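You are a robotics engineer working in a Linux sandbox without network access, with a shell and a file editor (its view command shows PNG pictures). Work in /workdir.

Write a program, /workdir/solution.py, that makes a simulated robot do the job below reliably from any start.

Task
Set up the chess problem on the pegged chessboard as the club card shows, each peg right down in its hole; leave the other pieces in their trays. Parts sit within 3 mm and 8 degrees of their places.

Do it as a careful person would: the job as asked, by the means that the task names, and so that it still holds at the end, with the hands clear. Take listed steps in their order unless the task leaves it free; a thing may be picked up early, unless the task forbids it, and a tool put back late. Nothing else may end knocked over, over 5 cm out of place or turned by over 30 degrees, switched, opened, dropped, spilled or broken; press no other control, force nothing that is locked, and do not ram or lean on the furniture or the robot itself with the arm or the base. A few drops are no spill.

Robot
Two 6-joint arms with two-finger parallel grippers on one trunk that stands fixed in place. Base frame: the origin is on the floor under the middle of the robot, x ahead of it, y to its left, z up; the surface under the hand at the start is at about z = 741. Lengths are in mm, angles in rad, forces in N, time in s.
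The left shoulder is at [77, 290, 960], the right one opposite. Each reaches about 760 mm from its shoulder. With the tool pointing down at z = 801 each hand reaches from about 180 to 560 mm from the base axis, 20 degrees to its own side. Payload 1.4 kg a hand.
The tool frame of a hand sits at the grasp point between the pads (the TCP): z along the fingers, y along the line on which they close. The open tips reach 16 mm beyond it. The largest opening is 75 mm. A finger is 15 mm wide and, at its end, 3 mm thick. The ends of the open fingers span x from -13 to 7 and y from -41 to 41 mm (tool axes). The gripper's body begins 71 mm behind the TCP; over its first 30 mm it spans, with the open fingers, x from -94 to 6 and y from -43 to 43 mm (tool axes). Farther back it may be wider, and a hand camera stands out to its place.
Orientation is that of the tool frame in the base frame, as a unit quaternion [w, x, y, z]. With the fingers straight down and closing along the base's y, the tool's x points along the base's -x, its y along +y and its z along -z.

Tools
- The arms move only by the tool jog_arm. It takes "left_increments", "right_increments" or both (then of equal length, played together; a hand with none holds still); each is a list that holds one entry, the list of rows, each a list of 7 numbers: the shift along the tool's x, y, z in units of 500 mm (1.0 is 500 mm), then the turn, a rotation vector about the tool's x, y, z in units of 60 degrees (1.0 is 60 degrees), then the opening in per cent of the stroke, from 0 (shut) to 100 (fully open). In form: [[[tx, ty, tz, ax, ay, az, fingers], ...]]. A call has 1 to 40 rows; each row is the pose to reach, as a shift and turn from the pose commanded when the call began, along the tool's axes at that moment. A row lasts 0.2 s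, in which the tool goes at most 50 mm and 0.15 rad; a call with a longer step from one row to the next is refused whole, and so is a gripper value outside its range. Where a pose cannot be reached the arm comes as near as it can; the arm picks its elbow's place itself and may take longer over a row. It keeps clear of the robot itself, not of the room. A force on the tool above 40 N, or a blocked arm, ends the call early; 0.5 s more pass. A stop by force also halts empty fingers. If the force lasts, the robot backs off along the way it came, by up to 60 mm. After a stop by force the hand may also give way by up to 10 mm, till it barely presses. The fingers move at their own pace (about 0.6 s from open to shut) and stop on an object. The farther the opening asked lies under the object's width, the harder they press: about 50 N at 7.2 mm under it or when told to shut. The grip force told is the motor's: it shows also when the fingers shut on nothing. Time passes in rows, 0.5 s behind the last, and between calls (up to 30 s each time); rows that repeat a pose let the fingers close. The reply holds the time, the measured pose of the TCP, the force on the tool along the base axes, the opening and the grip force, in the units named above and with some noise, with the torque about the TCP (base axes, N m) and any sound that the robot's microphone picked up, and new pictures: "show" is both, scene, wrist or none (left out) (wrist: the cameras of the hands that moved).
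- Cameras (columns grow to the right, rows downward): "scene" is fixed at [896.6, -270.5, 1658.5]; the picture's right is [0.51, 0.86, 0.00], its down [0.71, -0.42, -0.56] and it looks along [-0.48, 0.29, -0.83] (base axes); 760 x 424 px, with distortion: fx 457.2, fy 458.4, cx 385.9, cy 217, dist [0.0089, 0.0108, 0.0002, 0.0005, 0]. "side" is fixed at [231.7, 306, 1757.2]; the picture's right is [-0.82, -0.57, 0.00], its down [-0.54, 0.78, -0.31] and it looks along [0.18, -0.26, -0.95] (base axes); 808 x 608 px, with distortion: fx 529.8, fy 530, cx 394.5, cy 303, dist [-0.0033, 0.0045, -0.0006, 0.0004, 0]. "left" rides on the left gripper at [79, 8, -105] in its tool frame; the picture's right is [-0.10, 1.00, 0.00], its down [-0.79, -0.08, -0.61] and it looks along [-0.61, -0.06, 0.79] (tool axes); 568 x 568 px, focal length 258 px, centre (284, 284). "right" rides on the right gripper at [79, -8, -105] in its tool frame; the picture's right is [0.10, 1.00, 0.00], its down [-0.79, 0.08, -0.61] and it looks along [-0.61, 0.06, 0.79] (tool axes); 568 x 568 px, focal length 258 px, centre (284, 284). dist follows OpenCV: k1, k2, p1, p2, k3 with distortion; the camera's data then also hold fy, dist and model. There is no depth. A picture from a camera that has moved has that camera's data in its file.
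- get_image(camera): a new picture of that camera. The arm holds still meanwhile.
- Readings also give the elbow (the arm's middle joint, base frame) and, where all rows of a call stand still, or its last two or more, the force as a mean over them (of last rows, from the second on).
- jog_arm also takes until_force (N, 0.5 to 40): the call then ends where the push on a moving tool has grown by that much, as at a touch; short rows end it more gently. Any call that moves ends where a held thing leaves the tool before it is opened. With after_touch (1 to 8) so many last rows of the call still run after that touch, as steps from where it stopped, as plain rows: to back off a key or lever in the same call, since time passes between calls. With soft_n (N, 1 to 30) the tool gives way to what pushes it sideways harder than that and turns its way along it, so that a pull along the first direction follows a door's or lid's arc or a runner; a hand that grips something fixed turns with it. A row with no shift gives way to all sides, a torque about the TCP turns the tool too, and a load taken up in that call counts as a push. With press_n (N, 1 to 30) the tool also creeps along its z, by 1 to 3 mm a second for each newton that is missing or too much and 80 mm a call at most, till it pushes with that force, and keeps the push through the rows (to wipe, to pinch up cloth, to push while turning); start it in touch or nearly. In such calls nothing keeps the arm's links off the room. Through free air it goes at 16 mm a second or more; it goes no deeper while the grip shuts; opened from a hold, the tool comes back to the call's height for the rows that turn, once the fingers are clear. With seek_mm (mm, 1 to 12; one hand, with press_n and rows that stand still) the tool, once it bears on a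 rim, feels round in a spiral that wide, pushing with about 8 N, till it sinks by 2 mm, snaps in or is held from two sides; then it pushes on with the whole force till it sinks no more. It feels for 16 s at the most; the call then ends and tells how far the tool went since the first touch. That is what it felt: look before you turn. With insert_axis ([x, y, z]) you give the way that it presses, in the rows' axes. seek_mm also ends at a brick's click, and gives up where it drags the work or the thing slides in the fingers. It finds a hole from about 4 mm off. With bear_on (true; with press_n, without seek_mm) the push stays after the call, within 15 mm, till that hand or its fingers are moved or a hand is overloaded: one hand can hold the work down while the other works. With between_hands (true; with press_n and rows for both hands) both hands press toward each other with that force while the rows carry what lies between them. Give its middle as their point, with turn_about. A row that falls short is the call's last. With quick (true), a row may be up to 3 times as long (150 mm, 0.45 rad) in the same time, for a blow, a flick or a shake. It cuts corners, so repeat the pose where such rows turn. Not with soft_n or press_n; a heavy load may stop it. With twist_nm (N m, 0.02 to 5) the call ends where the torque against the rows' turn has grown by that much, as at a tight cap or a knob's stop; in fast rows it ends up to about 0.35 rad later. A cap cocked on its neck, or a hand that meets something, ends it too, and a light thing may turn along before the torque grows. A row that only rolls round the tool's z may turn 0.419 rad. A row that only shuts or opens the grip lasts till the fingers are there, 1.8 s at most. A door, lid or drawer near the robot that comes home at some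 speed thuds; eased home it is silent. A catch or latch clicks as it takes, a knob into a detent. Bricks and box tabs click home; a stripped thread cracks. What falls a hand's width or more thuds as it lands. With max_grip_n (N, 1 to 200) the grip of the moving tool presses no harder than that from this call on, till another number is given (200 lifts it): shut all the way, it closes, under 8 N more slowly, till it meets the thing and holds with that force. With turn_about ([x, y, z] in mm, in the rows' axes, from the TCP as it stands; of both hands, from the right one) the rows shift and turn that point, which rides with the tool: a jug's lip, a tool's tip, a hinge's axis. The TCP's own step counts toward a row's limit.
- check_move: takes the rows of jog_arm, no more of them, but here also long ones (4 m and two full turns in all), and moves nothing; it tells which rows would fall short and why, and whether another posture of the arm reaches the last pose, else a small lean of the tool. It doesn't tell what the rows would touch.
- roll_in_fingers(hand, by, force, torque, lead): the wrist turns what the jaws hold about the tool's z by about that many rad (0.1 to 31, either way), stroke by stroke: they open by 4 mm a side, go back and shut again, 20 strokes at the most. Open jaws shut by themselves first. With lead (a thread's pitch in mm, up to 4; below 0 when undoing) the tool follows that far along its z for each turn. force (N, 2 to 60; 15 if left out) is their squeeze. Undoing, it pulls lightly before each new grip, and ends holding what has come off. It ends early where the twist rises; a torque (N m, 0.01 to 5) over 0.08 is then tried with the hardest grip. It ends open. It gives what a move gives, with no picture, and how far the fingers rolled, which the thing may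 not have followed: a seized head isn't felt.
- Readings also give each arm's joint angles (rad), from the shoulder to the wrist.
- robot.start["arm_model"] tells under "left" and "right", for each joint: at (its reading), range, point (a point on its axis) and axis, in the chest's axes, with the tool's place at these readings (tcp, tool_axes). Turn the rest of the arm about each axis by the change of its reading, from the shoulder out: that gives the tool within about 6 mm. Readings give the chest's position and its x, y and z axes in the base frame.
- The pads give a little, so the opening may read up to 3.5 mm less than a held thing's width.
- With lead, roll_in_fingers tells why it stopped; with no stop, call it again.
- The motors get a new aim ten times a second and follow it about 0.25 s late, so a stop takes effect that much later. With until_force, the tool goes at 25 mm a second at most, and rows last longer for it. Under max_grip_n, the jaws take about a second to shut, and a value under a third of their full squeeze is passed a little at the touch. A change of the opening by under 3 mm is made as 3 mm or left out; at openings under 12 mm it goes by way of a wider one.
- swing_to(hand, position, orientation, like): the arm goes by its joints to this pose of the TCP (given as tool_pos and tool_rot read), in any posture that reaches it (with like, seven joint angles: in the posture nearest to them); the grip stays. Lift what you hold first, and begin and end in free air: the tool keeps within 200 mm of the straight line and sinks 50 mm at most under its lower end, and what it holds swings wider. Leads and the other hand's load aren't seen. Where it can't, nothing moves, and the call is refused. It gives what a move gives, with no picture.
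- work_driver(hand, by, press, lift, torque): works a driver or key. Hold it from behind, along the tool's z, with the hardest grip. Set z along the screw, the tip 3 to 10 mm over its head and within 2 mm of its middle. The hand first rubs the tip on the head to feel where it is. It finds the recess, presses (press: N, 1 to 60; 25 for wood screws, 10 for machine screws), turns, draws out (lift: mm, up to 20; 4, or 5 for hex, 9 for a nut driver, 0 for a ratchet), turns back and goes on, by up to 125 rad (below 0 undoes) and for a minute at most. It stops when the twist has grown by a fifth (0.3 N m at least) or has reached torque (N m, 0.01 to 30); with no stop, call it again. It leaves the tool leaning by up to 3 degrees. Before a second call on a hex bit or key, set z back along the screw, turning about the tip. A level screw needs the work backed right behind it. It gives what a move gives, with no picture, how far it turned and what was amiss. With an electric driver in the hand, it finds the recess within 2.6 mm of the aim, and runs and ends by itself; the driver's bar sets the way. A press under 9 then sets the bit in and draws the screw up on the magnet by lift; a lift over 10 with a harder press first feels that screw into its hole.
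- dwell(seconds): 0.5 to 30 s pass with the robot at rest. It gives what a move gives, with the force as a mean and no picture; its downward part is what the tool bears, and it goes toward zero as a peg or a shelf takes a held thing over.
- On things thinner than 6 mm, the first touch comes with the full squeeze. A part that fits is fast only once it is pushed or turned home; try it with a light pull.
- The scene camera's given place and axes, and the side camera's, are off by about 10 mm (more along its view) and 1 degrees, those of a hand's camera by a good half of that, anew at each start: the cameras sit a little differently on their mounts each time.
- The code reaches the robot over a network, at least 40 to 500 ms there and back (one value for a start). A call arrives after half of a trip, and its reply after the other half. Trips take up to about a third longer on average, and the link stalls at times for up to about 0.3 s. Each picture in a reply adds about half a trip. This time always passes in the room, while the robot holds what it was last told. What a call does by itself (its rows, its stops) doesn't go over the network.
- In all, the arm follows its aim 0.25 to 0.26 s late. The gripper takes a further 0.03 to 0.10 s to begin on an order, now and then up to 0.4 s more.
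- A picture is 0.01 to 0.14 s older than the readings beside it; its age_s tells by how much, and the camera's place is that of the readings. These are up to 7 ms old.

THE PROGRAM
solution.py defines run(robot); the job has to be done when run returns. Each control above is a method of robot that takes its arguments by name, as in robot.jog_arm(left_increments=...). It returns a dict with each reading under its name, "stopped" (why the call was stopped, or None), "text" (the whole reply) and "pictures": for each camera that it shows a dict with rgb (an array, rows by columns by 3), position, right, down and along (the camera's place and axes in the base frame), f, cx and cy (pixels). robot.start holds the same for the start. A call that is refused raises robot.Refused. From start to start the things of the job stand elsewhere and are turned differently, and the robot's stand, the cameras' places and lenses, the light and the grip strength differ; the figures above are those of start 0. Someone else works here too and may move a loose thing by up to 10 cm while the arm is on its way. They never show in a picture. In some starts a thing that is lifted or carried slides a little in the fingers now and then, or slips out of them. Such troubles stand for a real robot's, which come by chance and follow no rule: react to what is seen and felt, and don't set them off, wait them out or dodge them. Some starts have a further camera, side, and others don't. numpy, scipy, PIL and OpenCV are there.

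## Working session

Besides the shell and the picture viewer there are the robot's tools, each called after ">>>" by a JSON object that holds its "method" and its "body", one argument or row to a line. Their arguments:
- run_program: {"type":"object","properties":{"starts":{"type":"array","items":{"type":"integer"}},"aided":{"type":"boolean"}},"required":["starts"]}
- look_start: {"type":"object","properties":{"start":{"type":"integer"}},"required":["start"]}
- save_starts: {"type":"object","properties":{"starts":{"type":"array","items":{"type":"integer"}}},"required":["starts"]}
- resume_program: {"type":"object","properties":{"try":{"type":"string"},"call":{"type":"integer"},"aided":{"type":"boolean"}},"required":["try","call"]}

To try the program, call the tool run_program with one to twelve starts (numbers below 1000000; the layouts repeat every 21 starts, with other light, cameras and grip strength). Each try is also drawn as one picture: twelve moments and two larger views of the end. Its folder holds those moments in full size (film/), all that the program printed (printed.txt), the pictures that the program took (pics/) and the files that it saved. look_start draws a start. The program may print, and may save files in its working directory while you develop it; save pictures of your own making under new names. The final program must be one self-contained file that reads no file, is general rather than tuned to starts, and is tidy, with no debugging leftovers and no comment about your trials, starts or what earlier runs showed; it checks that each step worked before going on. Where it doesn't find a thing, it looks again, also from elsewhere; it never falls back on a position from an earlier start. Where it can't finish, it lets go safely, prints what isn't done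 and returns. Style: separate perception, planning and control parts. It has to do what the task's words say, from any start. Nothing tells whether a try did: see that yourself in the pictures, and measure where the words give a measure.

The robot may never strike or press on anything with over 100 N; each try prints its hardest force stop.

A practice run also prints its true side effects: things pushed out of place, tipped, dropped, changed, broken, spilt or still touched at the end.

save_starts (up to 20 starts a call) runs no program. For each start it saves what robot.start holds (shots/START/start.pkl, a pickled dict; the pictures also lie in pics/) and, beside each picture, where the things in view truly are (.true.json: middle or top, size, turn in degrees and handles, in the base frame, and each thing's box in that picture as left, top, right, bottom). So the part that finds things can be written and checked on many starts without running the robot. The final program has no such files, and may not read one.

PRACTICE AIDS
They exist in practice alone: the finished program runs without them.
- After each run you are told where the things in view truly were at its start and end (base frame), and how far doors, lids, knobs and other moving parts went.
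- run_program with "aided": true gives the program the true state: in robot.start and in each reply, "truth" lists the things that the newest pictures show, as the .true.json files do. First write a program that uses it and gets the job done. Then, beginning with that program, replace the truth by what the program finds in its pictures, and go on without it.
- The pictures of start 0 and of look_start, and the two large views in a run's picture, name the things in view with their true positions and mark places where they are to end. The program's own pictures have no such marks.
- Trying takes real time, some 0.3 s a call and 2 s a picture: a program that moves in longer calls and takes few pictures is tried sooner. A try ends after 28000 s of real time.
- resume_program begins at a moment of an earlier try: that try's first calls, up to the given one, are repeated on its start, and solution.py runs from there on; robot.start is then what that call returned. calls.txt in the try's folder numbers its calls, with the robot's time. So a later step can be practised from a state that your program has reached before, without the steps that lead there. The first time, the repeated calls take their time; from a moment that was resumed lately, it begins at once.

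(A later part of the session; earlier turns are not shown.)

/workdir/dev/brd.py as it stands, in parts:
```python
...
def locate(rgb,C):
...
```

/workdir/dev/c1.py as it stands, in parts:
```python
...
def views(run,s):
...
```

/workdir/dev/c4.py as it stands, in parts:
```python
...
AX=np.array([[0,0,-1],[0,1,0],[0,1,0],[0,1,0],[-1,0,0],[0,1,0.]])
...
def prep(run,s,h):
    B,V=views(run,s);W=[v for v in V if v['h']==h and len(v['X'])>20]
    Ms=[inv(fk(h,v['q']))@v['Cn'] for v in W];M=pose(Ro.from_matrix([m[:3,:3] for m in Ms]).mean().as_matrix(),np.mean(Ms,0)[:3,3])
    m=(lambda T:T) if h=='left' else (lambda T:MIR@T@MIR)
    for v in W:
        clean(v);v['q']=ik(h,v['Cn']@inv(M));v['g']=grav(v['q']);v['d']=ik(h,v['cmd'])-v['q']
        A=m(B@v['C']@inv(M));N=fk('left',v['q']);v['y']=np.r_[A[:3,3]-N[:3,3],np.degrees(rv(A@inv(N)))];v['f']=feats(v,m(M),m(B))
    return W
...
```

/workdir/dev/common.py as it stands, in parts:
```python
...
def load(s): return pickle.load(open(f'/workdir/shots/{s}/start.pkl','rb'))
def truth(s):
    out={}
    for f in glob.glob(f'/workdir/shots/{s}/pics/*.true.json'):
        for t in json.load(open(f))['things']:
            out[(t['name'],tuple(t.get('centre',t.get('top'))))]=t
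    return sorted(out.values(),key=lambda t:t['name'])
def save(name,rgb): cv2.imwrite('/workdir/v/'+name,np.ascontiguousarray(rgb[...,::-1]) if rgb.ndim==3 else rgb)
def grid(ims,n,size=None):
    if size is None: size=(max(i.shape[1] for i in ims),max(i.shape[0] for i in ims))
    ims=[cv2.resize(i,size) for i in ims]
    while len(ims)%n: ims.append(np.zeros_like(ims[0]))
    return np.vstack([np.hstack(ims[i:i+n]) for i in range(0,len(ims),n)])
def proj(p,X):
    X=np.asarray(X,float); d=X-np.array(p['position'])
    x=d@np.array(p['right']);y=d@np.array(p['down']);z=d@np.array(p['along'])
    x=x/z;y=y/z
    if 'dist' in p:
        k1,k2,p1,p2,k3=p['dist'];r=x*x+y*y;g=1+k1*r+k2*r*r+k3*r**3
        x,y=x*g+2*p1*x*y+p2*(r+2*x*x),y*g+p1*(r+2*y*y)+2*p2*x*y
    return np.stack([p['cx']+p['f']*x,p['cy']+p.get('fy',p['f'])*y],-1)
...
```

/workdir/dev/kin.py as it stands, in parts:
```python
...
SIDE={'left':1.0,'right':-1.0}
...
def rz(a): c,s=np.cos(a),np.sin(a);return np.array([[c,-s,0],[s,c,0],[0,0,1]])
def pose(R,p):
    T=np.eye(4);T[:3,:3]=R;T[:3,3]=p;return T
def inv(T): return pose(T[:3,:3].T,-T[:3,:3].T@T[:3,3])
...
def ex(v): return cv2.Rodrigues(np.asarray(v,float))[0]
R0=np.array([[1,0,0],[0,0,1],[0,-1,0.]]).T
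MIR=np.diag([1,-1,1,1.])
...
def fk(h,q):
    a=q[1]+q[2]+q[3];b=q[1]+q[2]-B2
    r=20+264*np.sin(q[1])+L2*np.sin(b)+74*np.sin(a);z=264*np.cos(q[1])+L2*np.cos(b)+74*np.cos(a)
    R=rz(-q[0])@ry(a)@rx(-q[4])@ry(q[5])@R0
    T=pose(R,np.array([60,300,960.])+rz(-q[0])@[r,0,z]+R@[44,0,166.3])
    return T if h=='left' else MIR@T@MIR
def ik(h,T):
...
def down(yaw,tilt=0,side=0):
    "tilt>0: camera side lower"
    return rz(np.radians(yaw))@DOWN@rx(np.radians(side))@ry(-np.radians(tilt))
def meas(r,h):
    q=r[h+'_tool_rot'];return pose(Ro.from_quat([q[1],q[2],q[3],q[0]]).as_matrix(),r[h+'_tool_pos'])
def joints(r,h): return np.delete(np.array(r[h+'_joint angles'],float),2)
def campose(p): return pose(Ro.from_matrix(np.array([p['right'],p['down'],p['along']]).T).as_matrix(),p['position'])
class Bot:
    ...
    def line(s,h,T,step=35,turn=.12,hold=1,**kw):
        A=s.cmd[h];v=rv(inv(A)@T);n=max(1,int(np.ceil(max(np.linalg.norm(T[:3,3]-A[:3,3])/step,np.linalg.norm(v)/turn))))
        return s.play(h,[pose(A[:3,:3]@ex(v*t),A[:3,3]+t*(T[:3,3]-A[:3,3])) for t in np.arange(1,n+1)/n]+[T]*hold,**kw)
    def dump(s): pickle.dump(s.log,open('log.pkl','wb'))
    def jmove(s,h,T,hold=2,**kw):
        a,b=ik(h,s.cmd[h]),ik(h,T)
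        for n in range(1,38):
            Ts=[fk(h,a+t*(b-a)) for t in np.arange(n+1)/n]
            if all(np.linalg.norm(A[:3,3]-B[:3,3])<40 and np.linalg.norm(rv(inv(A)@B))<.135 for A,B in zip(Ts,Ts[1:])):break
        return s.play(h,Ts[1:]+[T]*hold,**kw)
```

```bash
cd /workdir/dev; cat > e2.py <<'E'
def run(robot):
    np.set_printoptions(precision=3,suppress=True,linewidth=200)
    b=Bot(robot);tr=robot.start['truth']
    park={h:pose(down(0),[300,SIDE[h]*330,960]) for h in SIDE}
    for h in SIDE: r=b.line(h,park[h])
    for h in SIDE:
        q0=ik(h,pose(down(-25*SIDE[h],15),[480,90*SIDE[h],890]))
        for j,(lo,hi) in enumerate([(-.4,.4),(-.45,.12),(-.5,.2),(-.45,.35),(-.55,.55),(-1.2,1.2)]):
            for t in np.linspace(lo,hi,8):
                q=q0.copy();q[j]+=t
                if ik(h,fk(h,q)) is None: continue
                r=b.jmove(h,fk(h,q),show='wrist',tag='board');b.log[-1]['j']=j
                if r['stopped']:print(r['stopped'])
            b.jmove(h,fk(h,q0),show='wrist',tag='board');b.log[-1]['j']=-1
        b.jmove(h,park[h])
        for t in tr:
            if not t['name'].startswith(('white' if h=='left' else 'black')+' pegged'):continue
            c=np.array(t['centre'])
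            for yaw,tilt,d,z in ((0,10,20,845),(-50,30,50,845),(50,30,50,845),(0,35,70,845),(0,45,110,845),(0,30,130,845)):
                R=down(yaw,tilt);cam=c-rz(np.radians(yaw))@[d,0,0];T=pose(R,cam-R@[79,0,-105]);T[2,3]=z
                if ik(h,T) is None:continue
                r=b.line(h,T,hold=3,show='wrist',tag=t['name'])
                if r['stopped']:print(r['stopped'])
        b.jmove(h,park[h])
    # look at the left hand with the right camera
    TL=pose(down(0),[330,60,800]);b.jmove('left',TL,g=100)
    for g,tilt,p in ((100,50,[320,-40,830]),(0,50,[320,-10,800]),(0,60,[330,-40,900]),(100,60,[330,-90,900])):
        b.line('left',TL,g=g,hold=4)
        T=pose(down(90,tilt),p);print(ik('right',T))
        b.jmove('right',T,show='both',tag='hand')
    b.jmove('right',pose(down(90,60),[330,-130,900]))
    for g in (100,30,0):
        b.line('left',pose(down(-90),[330,60,800]),g=g,hold=4)
        b.line('right',b.cmd['right'],show='both',tag='hand')
    b.dump()
E
cat kin.py e2.py > ../solution.py; python3 -c "
from kin import *
q0=ik('left',pose(down(-25,15),[480,90,890]));print(q0)
for j,(lo,hi) in enumerate([(-.4,.4),(-.45,.12),(-.5,.2),(-.45,.35),(-.55,.55),(-1.2,1.2)]):
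  for t in (lo,hi):
    q=q0.copy();q[j]+=t;print(j,fk('left',q)[:3,3].round(),(fk('left',q)@[79,0,-105,1]).round())
for tilt,p in ((50,[320,-40,830]),(50,[320,-10,800]),(60,[330,-40,900]),(60,[330,-90,900]),(60,[330,-130,900])): print(ik('right',pose(down(90,tilt),p)))
print(ik('left',pose(down(-90),[330,60,800])))
"
```

```text
[0.4636791  0.74262058 1.15164451 0.98562166 1.57787337 0.02641541]
0 [529. 270. 890.] [425. 274. 971.   1.]
0 [365. -57. 890.] [296.  20. 971.   1.]
1 [ 467.   96. 1093.] [3.51e+02 1.51e+02 1.12e+03 1.00e+00]
1 [470.  95. 837.] [385. 134. 929.   1.]
2 [ 564.   48. 1052.] [4.470e+02 1.040e+02 1.074e+03 1.000e+00]
2 [428. 116. 841.] [351. 152. 941.   1.]
3 [573.  44. 923.] [457.  98. 951.   1.]
3 [404. 128. 898.] [3.41e+02 1.56e+02 1.01e+03 1.00e+00]
4 [435.  15. 914.] [370. 107. 981.   1.]
4 [513. 171. 914.] [399. 164. 978.   1.]
5 [522. 116. 897.] [503. 206. 991.   1.]
5 [487.  41. 897.] [406.  -2. 991.   1.]
[ 0.55413253  0.27148624  2.33999765 -0.03000476  0.86135311 -0.80440515]
[ 0.63330585  0.41612324  2.31297862 -0.20178001  0.90524913 -0.71911624]
[ 0.47243813  0.11232884  2.30122483  0.06054408  0.69013161 -0.77448214]
[ 0.31500209  0.06511199  2.3199283   0.26403869  0.60339614 -0.99322448]
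[ 0.17586773  0.06605665  2.29261955  0.48866932  0.54972728 -1.22931253]
[ 0.81066354  0.63650931  1.72520094  0.7798824   1.57079633 -0.76013278]
```

>>> {"method": "run_program", "body": {
  "starts": [0],
  "aided": true
}}

```text
start 0: the program ran to its end; ended at 387 s after 188 calls; force stops 0; side effects: none; picture: runs/005_start0/film.png
truly, at the start (base frame, mm): pegged chessboard middle [575.0, 14.0, 752.0], turned -97.0 degrees; white pegged king middle [462.0, 329.0, 755.0], turned 175.0 degrees; white pegged pawn middle [475.0, 387.0, 766.0], turned 138.0 degrees; white pegged knight middle [650.0, 414.0, 754.0], turned 12.0 degrees; white pegged queen middle [588.0, 237.0, 758.0], turned 168.0 degrees; black pegged pawn middle [417.0, -161.0, 766.0], turned -15.0 degrees; black pegged rook middle [460.0, -329.0, 771.0], turned -96.0 degrees; black pegged king middle [469.0, -370.0, 755.0], turned 86.0 degrees; black pegged pawn middle [479.0, -165.0, 766.0], turned 38.0 degrees; black pegged queen middle [466.0, -269.0, 778.0], turned -96.0 degrees; black chessmen tray middle [530.0, -276.0, 750.0], turned -96.0 degrees; black pegged knight middle [529.0, -336.0, 773.0], turned -96.0 degrees; white chessmen tray middle [595.0, 361.0, 750.0], turned -96.0 degrees; white pegged rook middle [536.0, 427.0, 771.0], turned -96.0 degrees
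truly, at the end (base frame, mm): pegged chessboard middle [575.0, 14.0, 752.0], turned -97.0 degrees; white pegged king middle [462.0, 329.0, 755.0], turned 175.0 degrees; white pegged pawn middle [475.0, 387.0, 766.0], turned 138.0 degrees; white pegged knight middle [650.0, 414.0, 754.0], turned 12.0 degrees; white pegged queen middle [588.0, 237.0, 758.0], turned 168.0 degrees; black pegged pawn middle [417.0, -161.0, 766.0], turned -15.0 degrees; black pegged rook middle [460.0, -329.0, 771.0], turned -96.0 degrees; black pegged king middle [469.0, -370.0, 755.0], turned 86.0 degrees; black pegged pawn middle [479.0, -165.0, 766.0], turned 38.0 degrees; black pegged queen middle [466.0, -269.0, 778.0], turned -96.0 degrees; black chessmen tray middle [530.0, -276.0, 750.0], turned -96.0 degrees; black pegged knight middle [529.0, -336.0, 773.0], turned -96.0 degrees; white chessmen tray middle [595.0, 361.0, 750.0], turned -96.0 degrees; white pegged rook middle [536.0, 427.0, 771.0], turned -96.0 degrees; white pegged bishop middle [606.0, 420.0, 775.0], turned -96.0 degrees
truly, parts that move: sandwich press switch turns from -7 (shut) to 7 (open) degrees: -7 at the start, -7 to -7 on the way, -7 at the end
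[ 0.554  0.271  2.34  -0.03   0.861 -0.804]
[ 0.633  0.416  2.313 -0.202  0.905 -0.719]
[ 0.472  0.112  2.301  0.061  0.69  -0.774]
[ 0.315  0.065  2.32   0.264  0.603 -0.993]
```

```bash
cd /workdir/dev; python3 -c "
from common import *
L=pickle.load(open('../runs/005_start0/log.pkl','rb'))
ims=[l['pictures'][l['h']]['rgb'][:380] for l in L if l['tag'] in('hand',)]
l=[l for l in L if l['tag']=='hand'][0];p=l['pictures']['scene'];u=proj(p,[330,0,850]).astype(int)
ims.append(cv2.resize(p['rgb'][max(0,u[1]-80):u[1]+80,u[0]-120:u[0]+120],(568,380),interpolation=cv2.INTER_CUBIC))
save('a.png',(255*(grid(ims,3)/255)**.7).astype('u1'))
"
```

```text
(no output)
```

View /workdir/v/a.png

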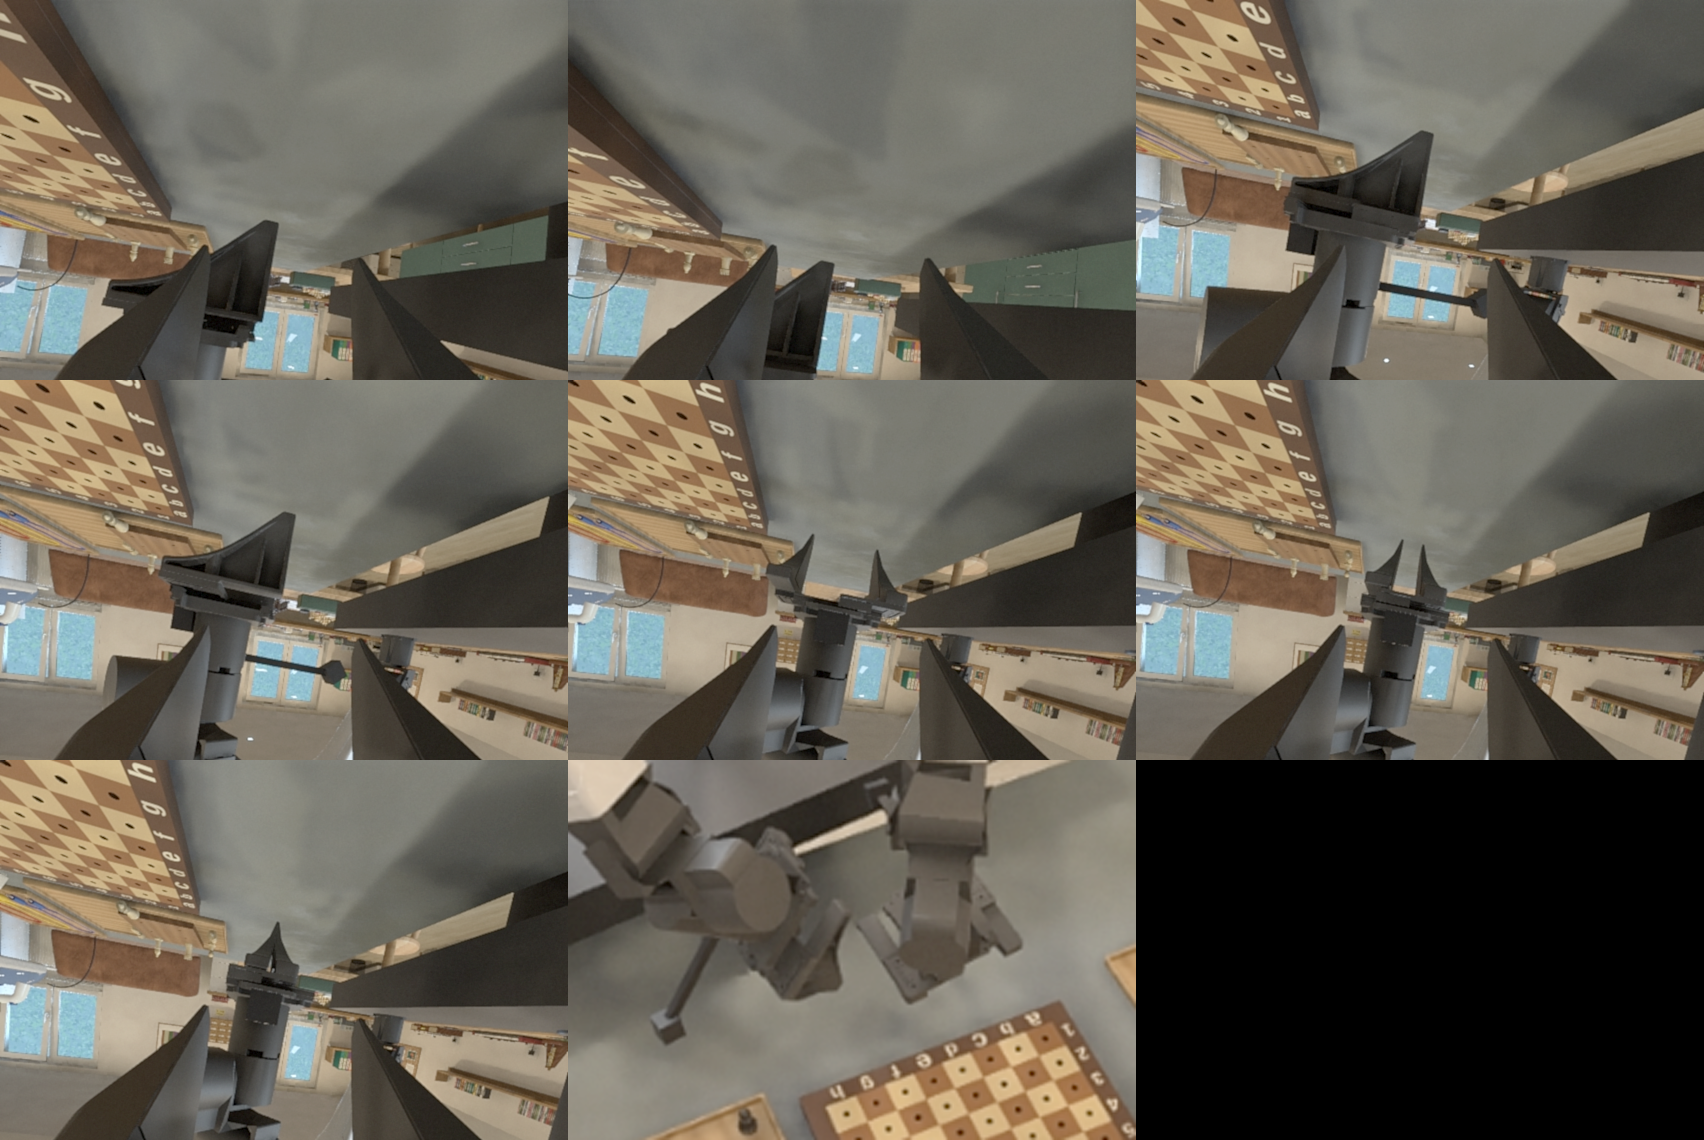

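```bash
cd /workdir/dev; cat > c5.py <<'E'
from c4 import *
import os
def views2(run,s,mounts):
    L=pickle.load(open(f'../runs/{run}_start{s}/log.pkl','rb'))
    b=[t for t in truth(s) if t['name']=='pegged chessboard'][0];B=pose(rz(np.radians(b['yaw'])),np.array(b['centre'])+[0,0,11])
    V=[]
    for l in L:
        if l['tag']!='board':continue
        h=l['h'];p=l['pictures'][h];q=joints(l,h);off,cam=mounts[h]
        r=locate(p['rgb'],inv(B)@fk(h,q+np.radians(off))@inv(fk(h,q))@campose(p)@d6(np.array(cam)))
        if r is None: print('none');continue
        V.append(dict(h=h,j=l.get('j'),q=q,T=meas(l,h),Cn=campose(p),C=r[0],X=r[1],U=r[2],cmd=l['cmd']))
    pickle.dump((B,V),open(f'../runs/{run}_start{s}/views.pkl','wb'))
m={'left':([-0.86,3.17,-5.08,6.87,0.78,0],[12.96,-8.26,5.58,-0.03,-0.18,1.79]),'right':([.2,0,.44,.2,.28,0],[-10.15,-0.28,10.22,-0.46,3.3,-4.04])}
views2('005',0,m);views2('003',0,m)
W=prep('005',0,'left')
for v in W:
    if v['j']>=0:print(v['j'],len(v['X']),round(v['q'][v['j']],2),v['y'])
E
python3 c5.py; python3 -c "
from common import *
L=pickle.load(open('../runs/005_start0/log.pkl','rb'))
T=truth(0)+truth(21);ims=[]
for l in L:
  if 'pegged' in l['tag']:
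    p=l['pictures'][l['h']];t=min([t for t in T if t['name']==l['tag']],key=lambda t:np.linalg.norm(proj(p,t['centre'])-[284,150]));u=proj(p,t['centre'])
    ims.append(cv2.resize(cv2.getRectSubPix(p['rgb'],(170,170),tuple(u)),(200,200),interpolation=cv2.INTER_CUBIC))
save('a.png',(255*(grid(ims,9)/255)**.7).astype('u1'))
"
```

```text
0 28 0.06 [-39.76 -12.39 -10.95   1.97   4.32  -0.53]
0 38 0.18 [ -4.07  15.8  -10.65   2.6    4.07  -0.6 ]
0 39 0.29 [ -1.42  17.51 -10.94   3.19   3.76  -0.65]
0 42 0.4 [  1.    19.63 -11.49   3.69   3.31  -0.67]
0 44 0.52 [  4.39  21.35 -12.22   4.21   2.95  -0.67]
0 43 0.63 [  7.55  22.84 -12.72   4.68   2.55  -0.7 ]
0 41 0.75 [ 10.96  24.1  -13.53   5.06   2.05  -0.7 ]
0 46 0.86 [ 14.47  24.21 -13.93   5.33   1.38  -0.68]
1 46 0.31 [  7.37  17.79 -20.59   4.34   3.18   0.28]
1 49 0.38 [  6.54  18.15 -18.99   4.29   3.12   0.05]
1 49 0.45 [  5.51  18.95 -17.46   4.23   3.1   -0.07]
1 49 0.54 [  4.33  18.92 -15.62   4.19   3.17  -0.32]
1 46 0.61 [  3.73  19.27 -14.22   4.16   3.26  -0.52]
1 45 0.69 [  3.55  20.77 -12.5    3.97   3.18  -0.52]
1 40 0.78 [  3.03  21.19 -10.67   3.91   3.16  -0.66]
1 35 0.86 [ 2.73 21.58 -8.47  3.77  3.17 -0.84]
2 25 0.68 [  3.37  22.23 -25.79   4.41   3.78   0.56]
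2 38 0.78 [  3.58  21.72 -22.31   4.29   3.48   0.31]
2 47 0.88 [  4.12  21.79 -19.48   4.24   3.4    0.12]
2 49 0.96 [  3.65  21.45 -16.89   4.12   3.22  -0.2 ]
2 48 1.06 [  3.82  20.86 -13.93   4.05   3.24  -0.42]
2 42 1.15 [  2.55  20.51 -11.92   3.88   3.19  -0.69]
2 38 1.25 [ 2.59 20.99 -9.68  3.91  3.26 -0.8 ]
2 37 1.35 [ 2.53 20.9  -6.97  3.67  3.24 -0.95]
3 38 0.54 [  7.58  21.08 -21.87   4.35   3.35   0.25]
3 47 0.64 [  6.28  21.55 -19.61   4.28   3.25   0.07]
3 49 0.76 [  4.19  20.15 -17.26   4.18   3.21  -0.31]
3 46 0.88 [  3.89  21.81 -14.36   4.06   3.21  -0.37]
3 40 0.98 [  2.85  20.92 -12.22   4.     3.26  -0.6 ]
3 40 1.11 [ 2.14 19.77 -8.53  3.85  3.14 -0.9 ]
3 41 1.22 [ 2.77 19.78 -6.54  3.53  2.99 -1.03]
3 41 1.34 [ 3.31 19.31 -4.34  3.29  2.95 -1.18]
4 38 1.03 [  4.79  16.11 -18.7    3.8    2.42  -0.35]
4 38 1.17 [  3.62  17.31 -17.55   3.89   2.71  -0.56]
4 43 1.34 [  3.72  19.69 -15.32   3.9    2.89  -0.6 ]
4 42 1.49 [  3.53  21.32 -13.23   3.96   3.19  -0.54]
4 43 1.65 [  2.93  21.57 -10.76   3.9    3.38  -0.57]
4 35 1.81 [ 2.87 22.45 -8.57  3.96  3.65 -0.53]
4 31 1.96 [ 2.93 21.88 -5.49  3.94  3.72 -0.49]
4 25 2.12 [ 2.93 20.91 -2.91  3.96  3.89 -0.43]
5 40 -1.17 [ 13.91  11.11 -11.48   3.06   2.81  -0.7 ]
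5 44 -0.84 [ 12.18  15.64 -10.44   3.32   2.73  -0.67]
5 43 -0.49 [  9.16  18.83 -11.21   3.62   2.87  -0.61]
5 41 -0.15 [  5.66  20.89 -10.81   3.83   3.06  -0.63]
5 43 0.19 [  1.32  21.87 -12.88   4.01   3.41  -0.6 ]
5 44 0.53 [ -3.09  20.51 -13.49   4.11   3.61  -0.64]
5 47 0.88 [ -5.94  18.89 -14.54   3.98   3.87  -0.7 ]
5 48 1.22 [ -9.31  14.74 -17.01   3.89   4.26  -0.73]
```

View /workdir/v/a.png

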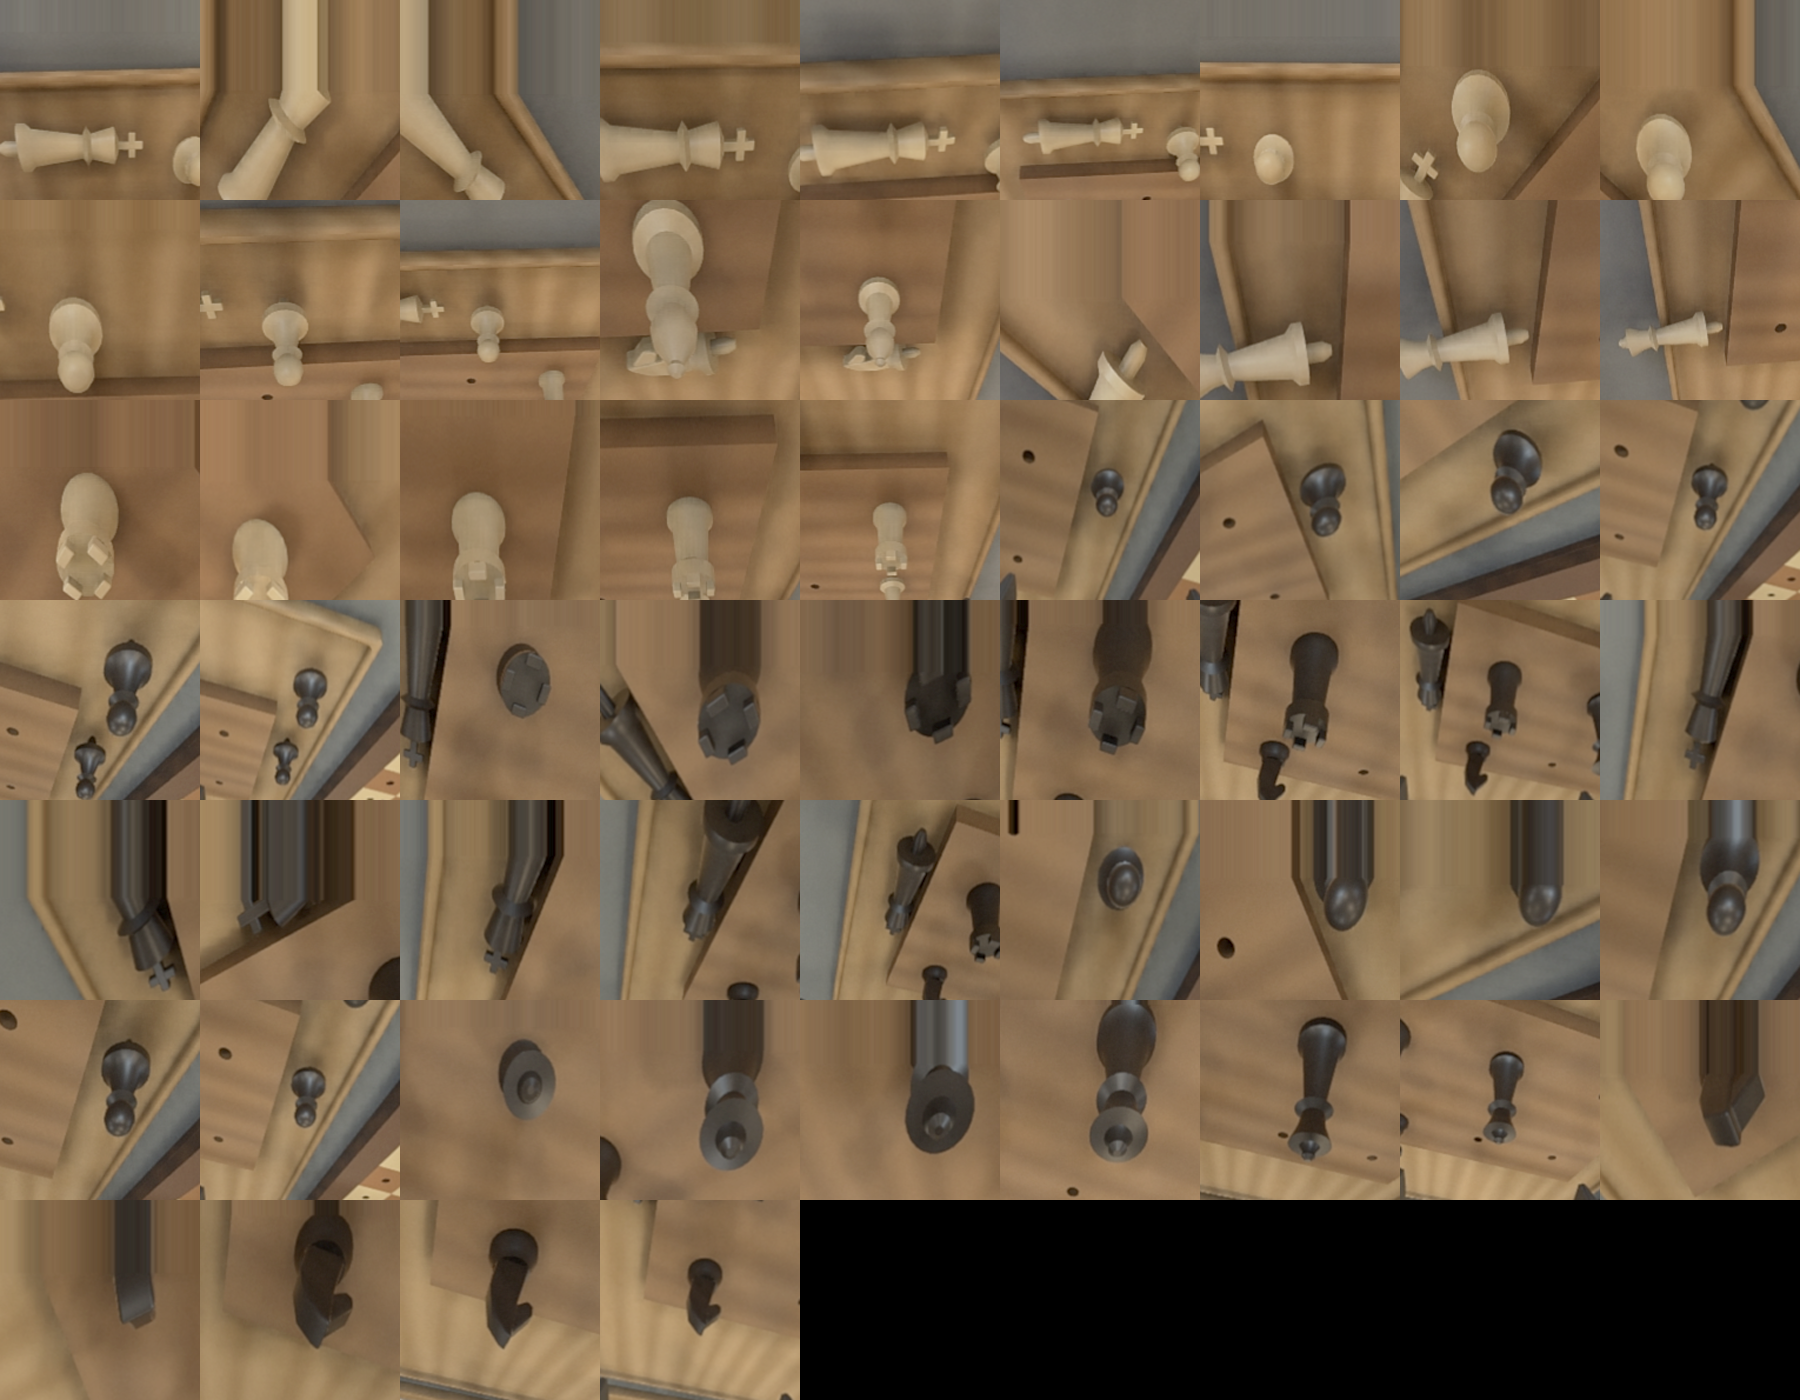

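```bash
cd /workdir/dev; cat > c6.py <<'E'
from c4 import *
OFFS=np.array([[60,300,960],[20,0,0],[0,0,264],[-60,0,245],[0,0,74],[0,0,0.]])
def E(v): return Ro.from_rotvec(v).as_matrix()
SH=dict(off=(6,),camt=(3,),camr=(3,),Bt=(3,),Br=(3,),g=(6,),bl=(6,),linkr=(6,3),linkt=(6,3),gain=(6,),h2=(2,6),h4=(2,6),cross=(6,6),sg=(6,))
def model(P,D):
    q=D['q'];qc=q-[.4,.8,1.1,1,1.57,0]
    dq=P['off']+P['g']*D['g']+P['bl']*np.tanh(D['d']/.002)+P['gain']*qc+P['h2'][0]*np.sin(2*q)+P['h2'][1]*np.cos(2*q)+P['h4'][0]*np.sin(4*q)+P['h4'][1]*np.cos(4*q)+qc@P['cross']+P['sg']*np.tanh(D['g']/.1)
    q=q+np.radians(dq);R=np.tile(np.eye(3),(len(q),1,1));p=np.zeros((len(q),3))
    for i in range(6):
        p=p+R@(OFFS[i]+P['linkt'][i]);R=R@E(np.radians(P['linkr'][i]))@E(q[:,i,None]*AX[i])
    R=R@R0;p=p+R@([44,0,166.3]+D['M'][:3,3]+P['camt']);R=R@D['M'][:3,:3]@E(np.radians(P['camr']))
    B=D['B']@pose(E(np.radians(P['Br']*[0,0,1])),P['Bt']);C=B@D['C']
    e=np.c_[np.einsum('nji,nj->ni',C[:,:3,:3],p-C[:,:3,3]),Ro.from_matrix(C[:,:3,:3].transpose(0,2,1)@R).as_rotvec()]
    return e
def pack(W,h,B):
    m=(lambda T:T) if h=='left' else (lambda T:MIR@T@MIR)
    Wt=[]
    for v in W:
        J=np.array([((pr(m(m(v['C'])@pose(ex(d[3:]),d[:3])),v['X'])-pr(v['C'],v['X']))/1e-5).ravel() for d in np.eye(6)*1e-5]).T
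        S=np.linalg.inv(J.T@J)*.12**2+np.diag([.1,.1,.1,3e-4,3e-4,3e-4])**2;Wt.append(np.linalg.cholesky(np.linalg.inv(S)).T)
    return dict(q=np.array([v['q'] for v in W]),g=np.array([v['g'] for v in W]),d=np.array([v['d'] for v in W]),C=np.array([m(v['C']) for v in W]),M=m(inv(fk(h,W[0]['q']))@W[0]['Cn']),B=m(B),W=np.array(Wt))
def nfit(D,pri,loss='linear'):
    n=sum(int(np.prod(SH[k])) for k in pri)
    def un(x):
        P={k:np.zeros(s) for k,s in SH.items()};i=0
        for k,p in pri.items():m=P[k].size;P[k]=x[i:i+m].reshape(SH[k])*p;i+=m
        return P
    f=least_squares(lambda x:np.r_[np.einsum('nij,nj->ni',D['W'],model(un(x),D)).ravel(),x],np.zeros(n),loss=loss,f_scale=5)
    return un(f.x),f.cost+.5*np.linalg.slogdet(f.jac.T@f.jac)[1],f.fun[:-n].reshape(-1,6)
if __name__=='__main__':
  base=dict(off=3,camt=10,camr=4,Bt=.3,Br=.3)
  for h in SIDE:
    W=prep('005',0,h)+prep('003',0,h);B=views('005',0)[0];D=pack(W,h,B)
    P,c,e=nfit(D,dict(base,g=.5),'cauchy');W=[v for v,k in zip(W,abs(model(P,D)[:,:3]).max(1)<12) if k];D=pack(W,h,B);print(h,len(W))
    for ext in [{},dict(g=.5),dict(linkr=1),dict(linkt=3),dict(gain=1),dict(h2=.5),dict(cross=1),dict(g=.5,linkr=1,linkt=3),dict(g=.5,linkr=1,linkt=3,bl=.1,sg=.3),dict(g=.5,linkr=1,linkt=3,bl=.1,sg=.3,gain=1),dict(g=.5,linkr=1,linkt=3,bl=.1,sg=.3,gain=1,h2=.3,h4=.1)]:
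        P,c,e=nfit(D,dict(base,**ext));print(list(ext),round(c),round(e.std(),2))
    for k in list(base)+list(ext):print(k,P[k].round(2).tolist())
E
python3 c6.py
```

```text
left 75
[] 24871 10.39
['g'] 24366 10.33
['linkr'] 15318 8.03
['linkt'] 19501 9.27
['gain'] 21887 9.81
['h2'] 14796 8.04
['cross'] 5652 4.88
['g', 'linkr', 'linkt'] 12060 7.26
['g', 'linkr', 'linkt', 'bl', 'sg'] 11340 7.03
['g', 'linkr', 'linkt', 'bl', 'sg', 'gain'] 7740 5.52
['g', 'linkr', 'linkt', 'bl', 'sg', 'gain', 'h2', 'h4'] 5028 4.48
off [-0.65, 0.85, -3.47, 2.33, -0.03, -1.46]
camt [3.57, 8.8, 3.56]
camr [0.07, 0.95, 0.27]
Bt [-0.06, -0.16, -0.1]
Br [-0.0, -0.0, 0.08]
g [0.0, 0.33, 0.24, 4.21, 0.95, 0.0]
linkr [[0.07, -1.01, 0.07], [0.22, 0.09, 0.05], [-0.19, -0.39, -1.06], [-0.3, 0.26, 0.6], [0.0, 0.4, -0.08], [0.0, -0.16, 0.08]]
linkt [[15.12, -7.48, 9.55], [30.89, 0.41, 9.3], [0.93, 0.42, -30.07], [4.34, 0.54, -23.23], [-0.96, 0.61, -0.09], [-0.95, -0.32, 0.28]]
bl [0.03, -0.04, -0.03, -0.01, -0.08, -0.05]
sg [-0.0, 0.01, -0.03, 0.06, -0.1, -0.0]
gain [1.59, 1.86, 3.49, 5.23, 0.48, -0.05]
h2 [[-0.41, -1.03, -1.04, -0.21, 0.23, 0.07], [-0.08, -0.58, -0.73, -0.61, -0.81, 0.02]]
h4 [[0.24, -0.23, 0.29, 0.02, -0.09, -0.06], [0.31, -0.42, 0.12, -0.03, -0.33, -0.1]]
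right 72
[] 3892 4.15
['g'] 3499 3.92
['linkr'] 2870 3.52
['linkt'] 3429 3.92
['gain'] 3429 3.88
['h2'] 3227 3.75
['cross'] 2384 3.16
['g', 'linkr', 'linkt'] 2379 3.21
['g', 'linkr', 'linkt', 'bl', 'sg'] 2251 3.09
['g', 'linkr', 'linkt', 'bl', 'sg', 'gain'] 2234 3.07
['g', 'linkr', 'linkt', 'bl', 'sg', 'gain', 'h2', 'h4'] 2100 2.94
off [0.23, 0.13, -0.05, 0.03, 0.31, -2.31]
camt [-6.04, 4.39, 7.4]
camr [0.54, 1.64, 1.86]
Bt [0.01, 0.04, -0.0]
Br [0.0, 0.0, 0.2]
g [0.0, 0.05, 0.13, 0.3, -0.05, 0.0]
linkr [[0.02, -0.9, -0.03], [-0.04, 0.02, -0.03], [-0.14, -0.01, -0.11], [-0.06, 0.0, 0.0], [-0.04, 0.02, 0.15], [-0.03, -0.26, 0.04]]
linkt [[3.68, -0.06, 0.01], [-0.07, 0.01, -0.05], [0.03, -0.0, -0.6], [0.04, 0.0, -0.24], [-0.1, 0.01, 0.42], [-0.1, -0.67, -0.45]]
bl [0.03, -0.03, -0.02, -0.02, 0.02, 0.01]
sg [-0.0, 0.0, -0.0, 0.11, 0.09, 0.0]
gain [1.07, -0.71, -0.2, -0.21, -0.73, -0.16]
h2 [[-0.14, -0.19, -0.17, -0.03, -0.02, 0.1], [0.11, -0.16, 0.01, -0.06, 0.35, 0.02]]
h4 [[0.03, -0.12, -0.01, -0.06, 0.1, -0.06], [0.26, -0.14, 0.08, 0.03, 0.03, -0.0]]
```

```bash
cd /workdir/dev; cat > c7.py <<'E'
import c6
from c6 import *
SH.clear();SH.update(camt=(3,),camr=(3,),Bt=(3,),Br=(3,),off=(6,),g=(6,),bl=(6,),sg=(6,),gain=(6,),offr=(6,),gr=(6,),gainr=(6,),wr=(3,),wt=(3,),lin=(3,3),linr=(3,3),blr=(6,))
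def FK(q):
    R=np.tile(np.eye(3),(len(q),1,1));p=np.zeros((len(q),3))
    for i in range(6):
        p=p+R@OFFS[i];R=R@E(q[:,i,None]*AX[i])
    R=R@R0;return R,p+R@[44,0,166.3]
def model(P,D):
    q=D['q'];qc=q-[.4,.8,1.1,1,1.57,0]
    dq=P['off']+P['g']*D['g']+P['bl']*np.tanh(D['d']/.002)+P['gain']*qc+P['sg']*np.tanh(D['g']/.1)
    _,p=FK(q+np.radians(dq));R,_=FK(q+np.radians(dq+P['offr']+P['gr']*D['g']+P['gainr']*qc+P['blr']*np.tanh(D['d']/.002)))
    pc=(p-[450,100,900])/100
    R=E(np.radians(P['wr']+pc@P['linr']))@R;p=p+P['wt']+pc@P['lin']
    p=p+R@(D['M'][:3,3]+P['camt']);R=R@D['M'][:3,:3]@E(np.radians(P['camr']))
    B=D['B']@pose(E(np.radians(P['Br']*[0,0,1])),P['Bt']);C=B@D['C']
    return np.c_[np.einsum('nji,nj->ni',C[:,:3,:3],p-C[:,:3,3]),Ro.from_matrix(C[:,:3,:3].transpose(0,2,1)@R).as_rotvec()]
c6.model=model
if __name__=='__main__':
  base=dict(off=3,camt=10,camr=4,Bt=.3,Br=.3)
  for h in SIDE:
    W=prep('005',0,h)+prep('003',0,h);B=views('005',0)[0];D=pack(W,h,B)
    P,c,e=nfit(D,dict(base,g=.5,offr=3),'cauchy');W=[v for v,k in zip(W,abs(model(P,D)[:,:3]).max(1)<12) if k];D=pack(W,h,B);print(h,len(W))
    for ext in [dict(offr=3),dict(wr=3),dict(wr=3,wt=5,lin=2,linr=1),dict(offr=3,g=.5),dict(offr=3,g=.5,gr=.5),dict(offr=3,g=.5,gr=.5,gain=1,gainr=1),dict(offr=3,g=.5,gr=.5,bl=.1,sg=.2,blr=.1)]:
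        P,c,e=nfit(D,dict(base,**ext));print(list(ext),round(c),round(e.std(),2))
    for k in list(base)+list(ext):print(k,P[k].round(2).tolist())
    print(e.std(0),model(P,D).std(0)*[1,1,1,57,57,57])
E
python3 c7.py
```

```text
left 75
['offr'] 22136 9.72
['wr'] 21279 9.55
['wr', 'wt', 'lin', 'linr'] 13759 7.75
['offr', 'g'] 20284 9.29
['offr', 'g', 'gr'] 18467 8.83
['offr', 'g', 'gr', 'gain', 'gainr'] 14634 7.95
['offr', 'g', 'gr', 'bl', 'sg', 'blr'] 17481 8.55
off [-0.86, 7.36, 0.41, 9.15, 0.62, -19.34]
camt [4.65, -18.79, 3.24]
camr [0.04, 6.86, -7.25]
Bt [-4.47, -11.09, -0.37]
Br [0.0, -0.0, 0.21]
offr [0.15, -3.23, -3.24, -3.24, 0.15, 7.97]
g [0.0, -0.21, -1.41, 1.48, -0.31, 0.0]
gr [-0.0, 0.33, 0.61, -0.67, 1.23, 0.0]
bl [-0.01, -0.04, -0.04, -0.06, -0.19, -0.29]
sg [0.0, 0.03, 0.0, 0.2, -0.01, -0.0]
blr [0.08, -0.1, -0.03, 0.1, 0.27, 0.28]
[ 9.15 10.64  7.91  4.38  9.49  8.31] [1.06 1.28 1.01 0.14 0.18 0.23]
right 72
['offr'] 3704 4.03
['wr'] 3387 3.84
['wr', 'wt', 'lin', 'linr'] 2444 3.24
['offr', 'g'] 3346 3.8
['offr', 'g', 'gr'] 3344 3.8
['offr', 'g', 'gr', 'gain', 'gainr'] 3182 3.73
['offr', 'g', 'gr', 'bl', 'sg', 'blr'] 3108 3.63
off [0.07, -0.44, 1.2, 0.27, -0.16, -1.7]
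camt [-5.76, 4.17, 7.2]
camr [0.55, 1.24, 1.35]
Bt [2.48, 3.19, 0.45]
Br [0.0, 0.0, 0.44]
offr [0.04, -0.38, -0.38, -0.38, 0.47, -1.61]
g [-0.0, 0.03, -0.14, 0.33, 1.56, -0.0]
gr [-0.0, 0.0, 0.15, -0.07, 0.15, 0.0]
bl [0.04, -0.04, -0.02, -0.02, 0.04, -0.18]
sg [0.0, -0.0, 0.01, 0.14, -0.16, -0.0]
blr [-0.06, -0.0, -0.05, -0.02, -0.07, 0.17]
[5.2  3.97 2.87 2.25 3.5  3.19] [0.54 0.42 0.38 0.07 0.09 0.09]
```

```bash
cd /workdir/dev; cat > c8.py <<'E'
from c7 import *
acc={}
for h in SIDE:
  for v in prep('005',0,h):
    d=np.c_[(v['U']-283.5)/F,np.ones(len(v['U']))]@v['C'][:3,:3].T;X=v['C'][:3,3]-d*(v['C'][2,3]/d[:,2:])
    for a,b in zip(v['X'],X):acc.setdefault(tuple(a[:2]),[]).append(b-a)
A=np.array([np.median(acc[tuple(g[:2])],0) for g in G]).reshape(7,7,3);print(A[...,0].mean(1),A[...,1].mean(0))
base=dict(off=3,camt=10,camr=4,Bt=.3,Br=.3)
h='left';W=prep('005',0,h)[1:];B=views('005',0)[0];D=pack(W,h,B)
P,c,e=nfit(D,base);print(c,{k:P[k] for k in base})
r=model(P,D);C=B@D['C']
for v,x,c in zip(W,r,C):
    w=c[:3,:3]@x[3:];print(v['j'],round(v['q'][v['j']],2),c[:3,:3]@x[:3]+np.cross(w,v['T'][:3,3]-c[:3,3]),w*57.3)
E
python3 c8.py
```

```text
[-0.06  0.1  -0.04  0.   -0.02  0.02 -0.  ] [ 0.   -0.01  0.01  0.01  0.04 -0.1   0.06]
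5827.849987008767 {'off': array([-0.63,  2.11, -3.27,  6.06,  0.99, -1.67]), 'camt': array([5.3 , 9.44, 2.48]), 'camr': array([-0.14,  0.77,  0.36]), 'Bt': array([ -4.16, -10.34,   6.62]), 'Br': array([0.  , 0.  , 0.23])}
0 0.18 [ 0.49  2.27 -1.2 ] [ 0.27  0.2  -0.06]
0 0.29 [ 0.44  2.07 -0.94] [0.15 0.16 0.  ]
0 0.4 [ 0.61  1.17 -0.47] [0.06 0.21 0.03]
0 0.52 [0.03 0.39 0.29] [-0.07  0.11  0.04]
0 0.63 [-0.21 -0.53  1.09] [-0.23  0.04  0.04]
0 0.75 [-0.68 -1.54  2.02] [-0.35  0.01  0.04]
0 0.86 [-1.17 -1.72  2.33] [-0.4   0.11  0.03]
-1 0.02 [-0.03 -0.58  0.33] [ 0.01  0.07 -0.08]
1 0.31 [-0.85  1.83  1.72] [-0.15 -0.01  0.05]
1 0.38 [-0.63  1.82  1.12] [-0.11  0.05  0.12]
1 0.45 [-0.28  1.4   0.73] [-0.07  0.09  0.07]
1 0.54 [0.16 1.79 0.22] [-0.07  0.04  0.13]
1 0.61 [0.17 1.7  0.3 ] [-0.1  -0.02  0.13]
1 0.69 [-0.1   0.42 -0.13] [ 0.04  0.08 -0.03]
1 0.78 [-0.02  0.2  -0.53] [ 0.02  0.14 -0.06]
1 0.86 [-0.03 -0.12 -1.3 ] [ 0.08  0.18 -0.04]
-1 0.03 [ 0.3   0.71 -0.11] [-0.03  0.11  0.04]
2 0.68 [ 1.94 -1.28  2.12] [-0.22 -0.59 -0.1 ]
2 0.78 [ 0.96 -0.51  0.91] [-0.12 -0.29 -0.08]
2 0.88 [-0.18 -0.39  0.41] [-0.09 -0.2  -0.11]
2 0.96 [-0.21  0.03  0.2 ] [-0.01 -0.   -0.02]
2 1.06 [-0.64  0.58 -0.27] [-0.02  0.01 -0.02]
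2 1.15 [0.52 0.78 0.13] [0.07 0.11 0.04]
2 1.25 [0.66 0.02 0.44] [-0.07  0.08 -0.05]
2 1.35 [ 1.12 -0.34  0.17] [ 0.06  0.17 -0.1 ]
-1 0.03 [ 0.74 -0.17  0.46] [-0.04  0.01 -0.04]
3 0.54 [-0.72 -0.79 -0.23] [-0.16 -0.16  0.08]
3 0.64 [-0.61 -0.85 -0.32] [-0.11 -0.06  0.03]
3 0.76 [ 0.3   0.86 -0.01] [-0.07  0.01  0.14]
3 0.88 [-0.26 -0.56 -0.08] [-0.02  0.04 -0.05]
3 0.98 [0.25 0.34 0.62] [-0.06  0.04 -0.07]
3 1.11 [ 0.64  1.41 -0.17] [-0.03  0.22  0.01]
3 1.22 [-0.03  1.18  0.62] [ 0.14  0.44 -0.07]
3 1.34 [-0.31  1.31  1.21] [ 0.22  0.57 -0.11]
-1 0.03 [0.38 0.57 0.24] [-0.1   0.06  0.03]
4 1.03 [ 0.49  0.57 -0.2 ] [-0.23  0.25  0.02]
4 1.17 [0.87 1.08 0.44] [-0.24  0.11  0.09]
4 1.34 [0.16 0.2  0.17] [-0.12  0.11  0.03]
4 1.49 [-0.23 -0.39  0.42] [-0.07  0.01 -0.11]
4 1.65 [-0.04 -0.12  0.19] [ 0.1   0.02 -0.1 ]
4 1.81 [-0.26 -0.95  0.46] [ 0.14 -0.04 -0.15]
4 1.96 [-0.51 -0.79 -0.31] [ 0.25  0.1  -0.12]
4 2.12 [-0.55 -0.72 -0.49] [ 0.32  0.14 -0.11]
-1 0.02 [-0.08 -0.29  0.19] [-0.02  0.14 -0.03]
5 -1.17 [0.9  0.84 0.8 ] [-0.02  0.24 -0.12]
5 -0.84 [0.56 0.27 0.04] [-0.    0.27 -0.08]
5 -0.49 [0.23 0.26 0.68] [-0.02  0.18 -0.1 ]
5 -0.15 [-0.34  0.04 -0.45] [ 0.01  0.14 -0.03]
5 0.19 [-0.27 -0.66  0.72] [ 0.02 -0.   -0.06]
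5 0.53 [-0.1  -0.5  -0.22] [ 0.02  0.08 -0.  ]
5 0.88 [-0.68 -1.52 -0.75] [0.17 0.09 0.02]
5 1.22 [ 0.24 -1.2   0.43] [ 0.17 -0.02  0.01]
-1 0.03 [-0.07 -0.25  0.25] [-0.06  0.08 -0.14]
```

```bash
cd /workdir/dev; cat > c9.py <<'E'
from c6 import *
base=dict(off=3,camt=10,camr=4,Bt=.3,Br=.3)
for h in SIDE:
  for runs in (['005'],['003'],['005','003']):
    W=sum([prep(r,0,h) for r in runs],[]);B=views('005',0)[0];D=pack(W,h,B)
    P,c,e=nfit(D,dict(base,g=.5),'cauchy');W=[v for v,k in zip(W,abs(model(P,D)[:,:3]).max(1)<12) if k];D=pack(W,h,B)
    ext=dict(cross=2,bl=.1,sg=.2,g=.3)
    P,c,e=nfit(D,dict(base,**ext));print(h,runs,len(W),round(c),round(e.std(),2),model(P,D).std(0)*[1,1,1,57,57,57])
    if len(runs)>1:
      for k in list(base)+list(ext):print(k,P[k].round(2))
E
python3 c9.py
```

```text
left ['005'] 53 1136 2.34 [0.42 0.34 0.27 0.05 0.04 0.04]
left ['003'] 22 1669 4.62 [0.75 0.75 0.54 0.1  0.11 0.11]
left ['005', '003'] 75 4921 4.52 [0.64 0.52 0.52 0.09 0.1  0.13]
off [-0.52  7.7  -8.79  7.85  0.99 -1.41]
camt [3.74 8.47 6.14]
camr [-0.05  0.89  0.26]
Bt [0.73 1.71 1.21]
Br [ 0.   -0.    0.36]
cross [[-1.97  1.36 -1.38  0.69  0.63 -2.05]
 [-0.4   1.62 -4.21  3.5   0.05  0.27]
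 [ 0.41 -3.19  4.89 -2.97  0.46  0.02]
 [ 0.09 -0.62  0.47 -0.74  0.08  0.62]
 [ 0.18 -0.09  0.08 -0.02 -0.13  0.36]
 [-0.01 -0.04  0.04  0.1  -0.09  0.05]]
bl [ 0.04 -0.04 -0.04 -0.02 -0.08 -0.04]
sg [-0.    0.03 -0.04  0.18  0.01 -0.  ]
g [-0.   -0.22  0.05  0.05  0.37  0.  ]
right ['005'] 50 1196 2.53 [0.46 0.25 0.18 0.04 0.07 0.05]
right ['003'] 22 821 3.0 [0.47 0.39 0.34 0.05 0.07 0.07]
right ['005', '003'] 72 2287 3.05 [0.53 0.37 0.28 0.05 0.07 0.07]
off [ 0.17 -0.59 -0.2   0.34  0.25 -2.35]
camt [-6.2   3.99  8.59]
camr [0.49 1.75 2.04]
Bt [ 0.86  1.15 -0.27]
Br [-0.   -0.    0.42]
cross [[-0.09  0.62 -0.14 -0.03  0.63 -0.26]
 [-0.58 -0.02 -0.35 -0.19 -0.45 -0.1 ]
 [-0.19 -0.13  0.3  -0.54 -0.3   0.1 ]
 [ 0.09  0.05 -0.14 -0.33 -0.07  0.39]
 [ 0.09 -0.06 -0.02  0.03 -0.78  0.09]
 [ 0.02 -0.21  0.36 -0.16  0.06 -0.02]]
bl [ 0.02 -0.02 -0.02 -0.02  0.02 -0.01]
sg [-0.   -0.   -0.    0.14 -0.07  0.  ]
g [-0.    0.06  0.04 -0.03 -0.02  0.  ]
```

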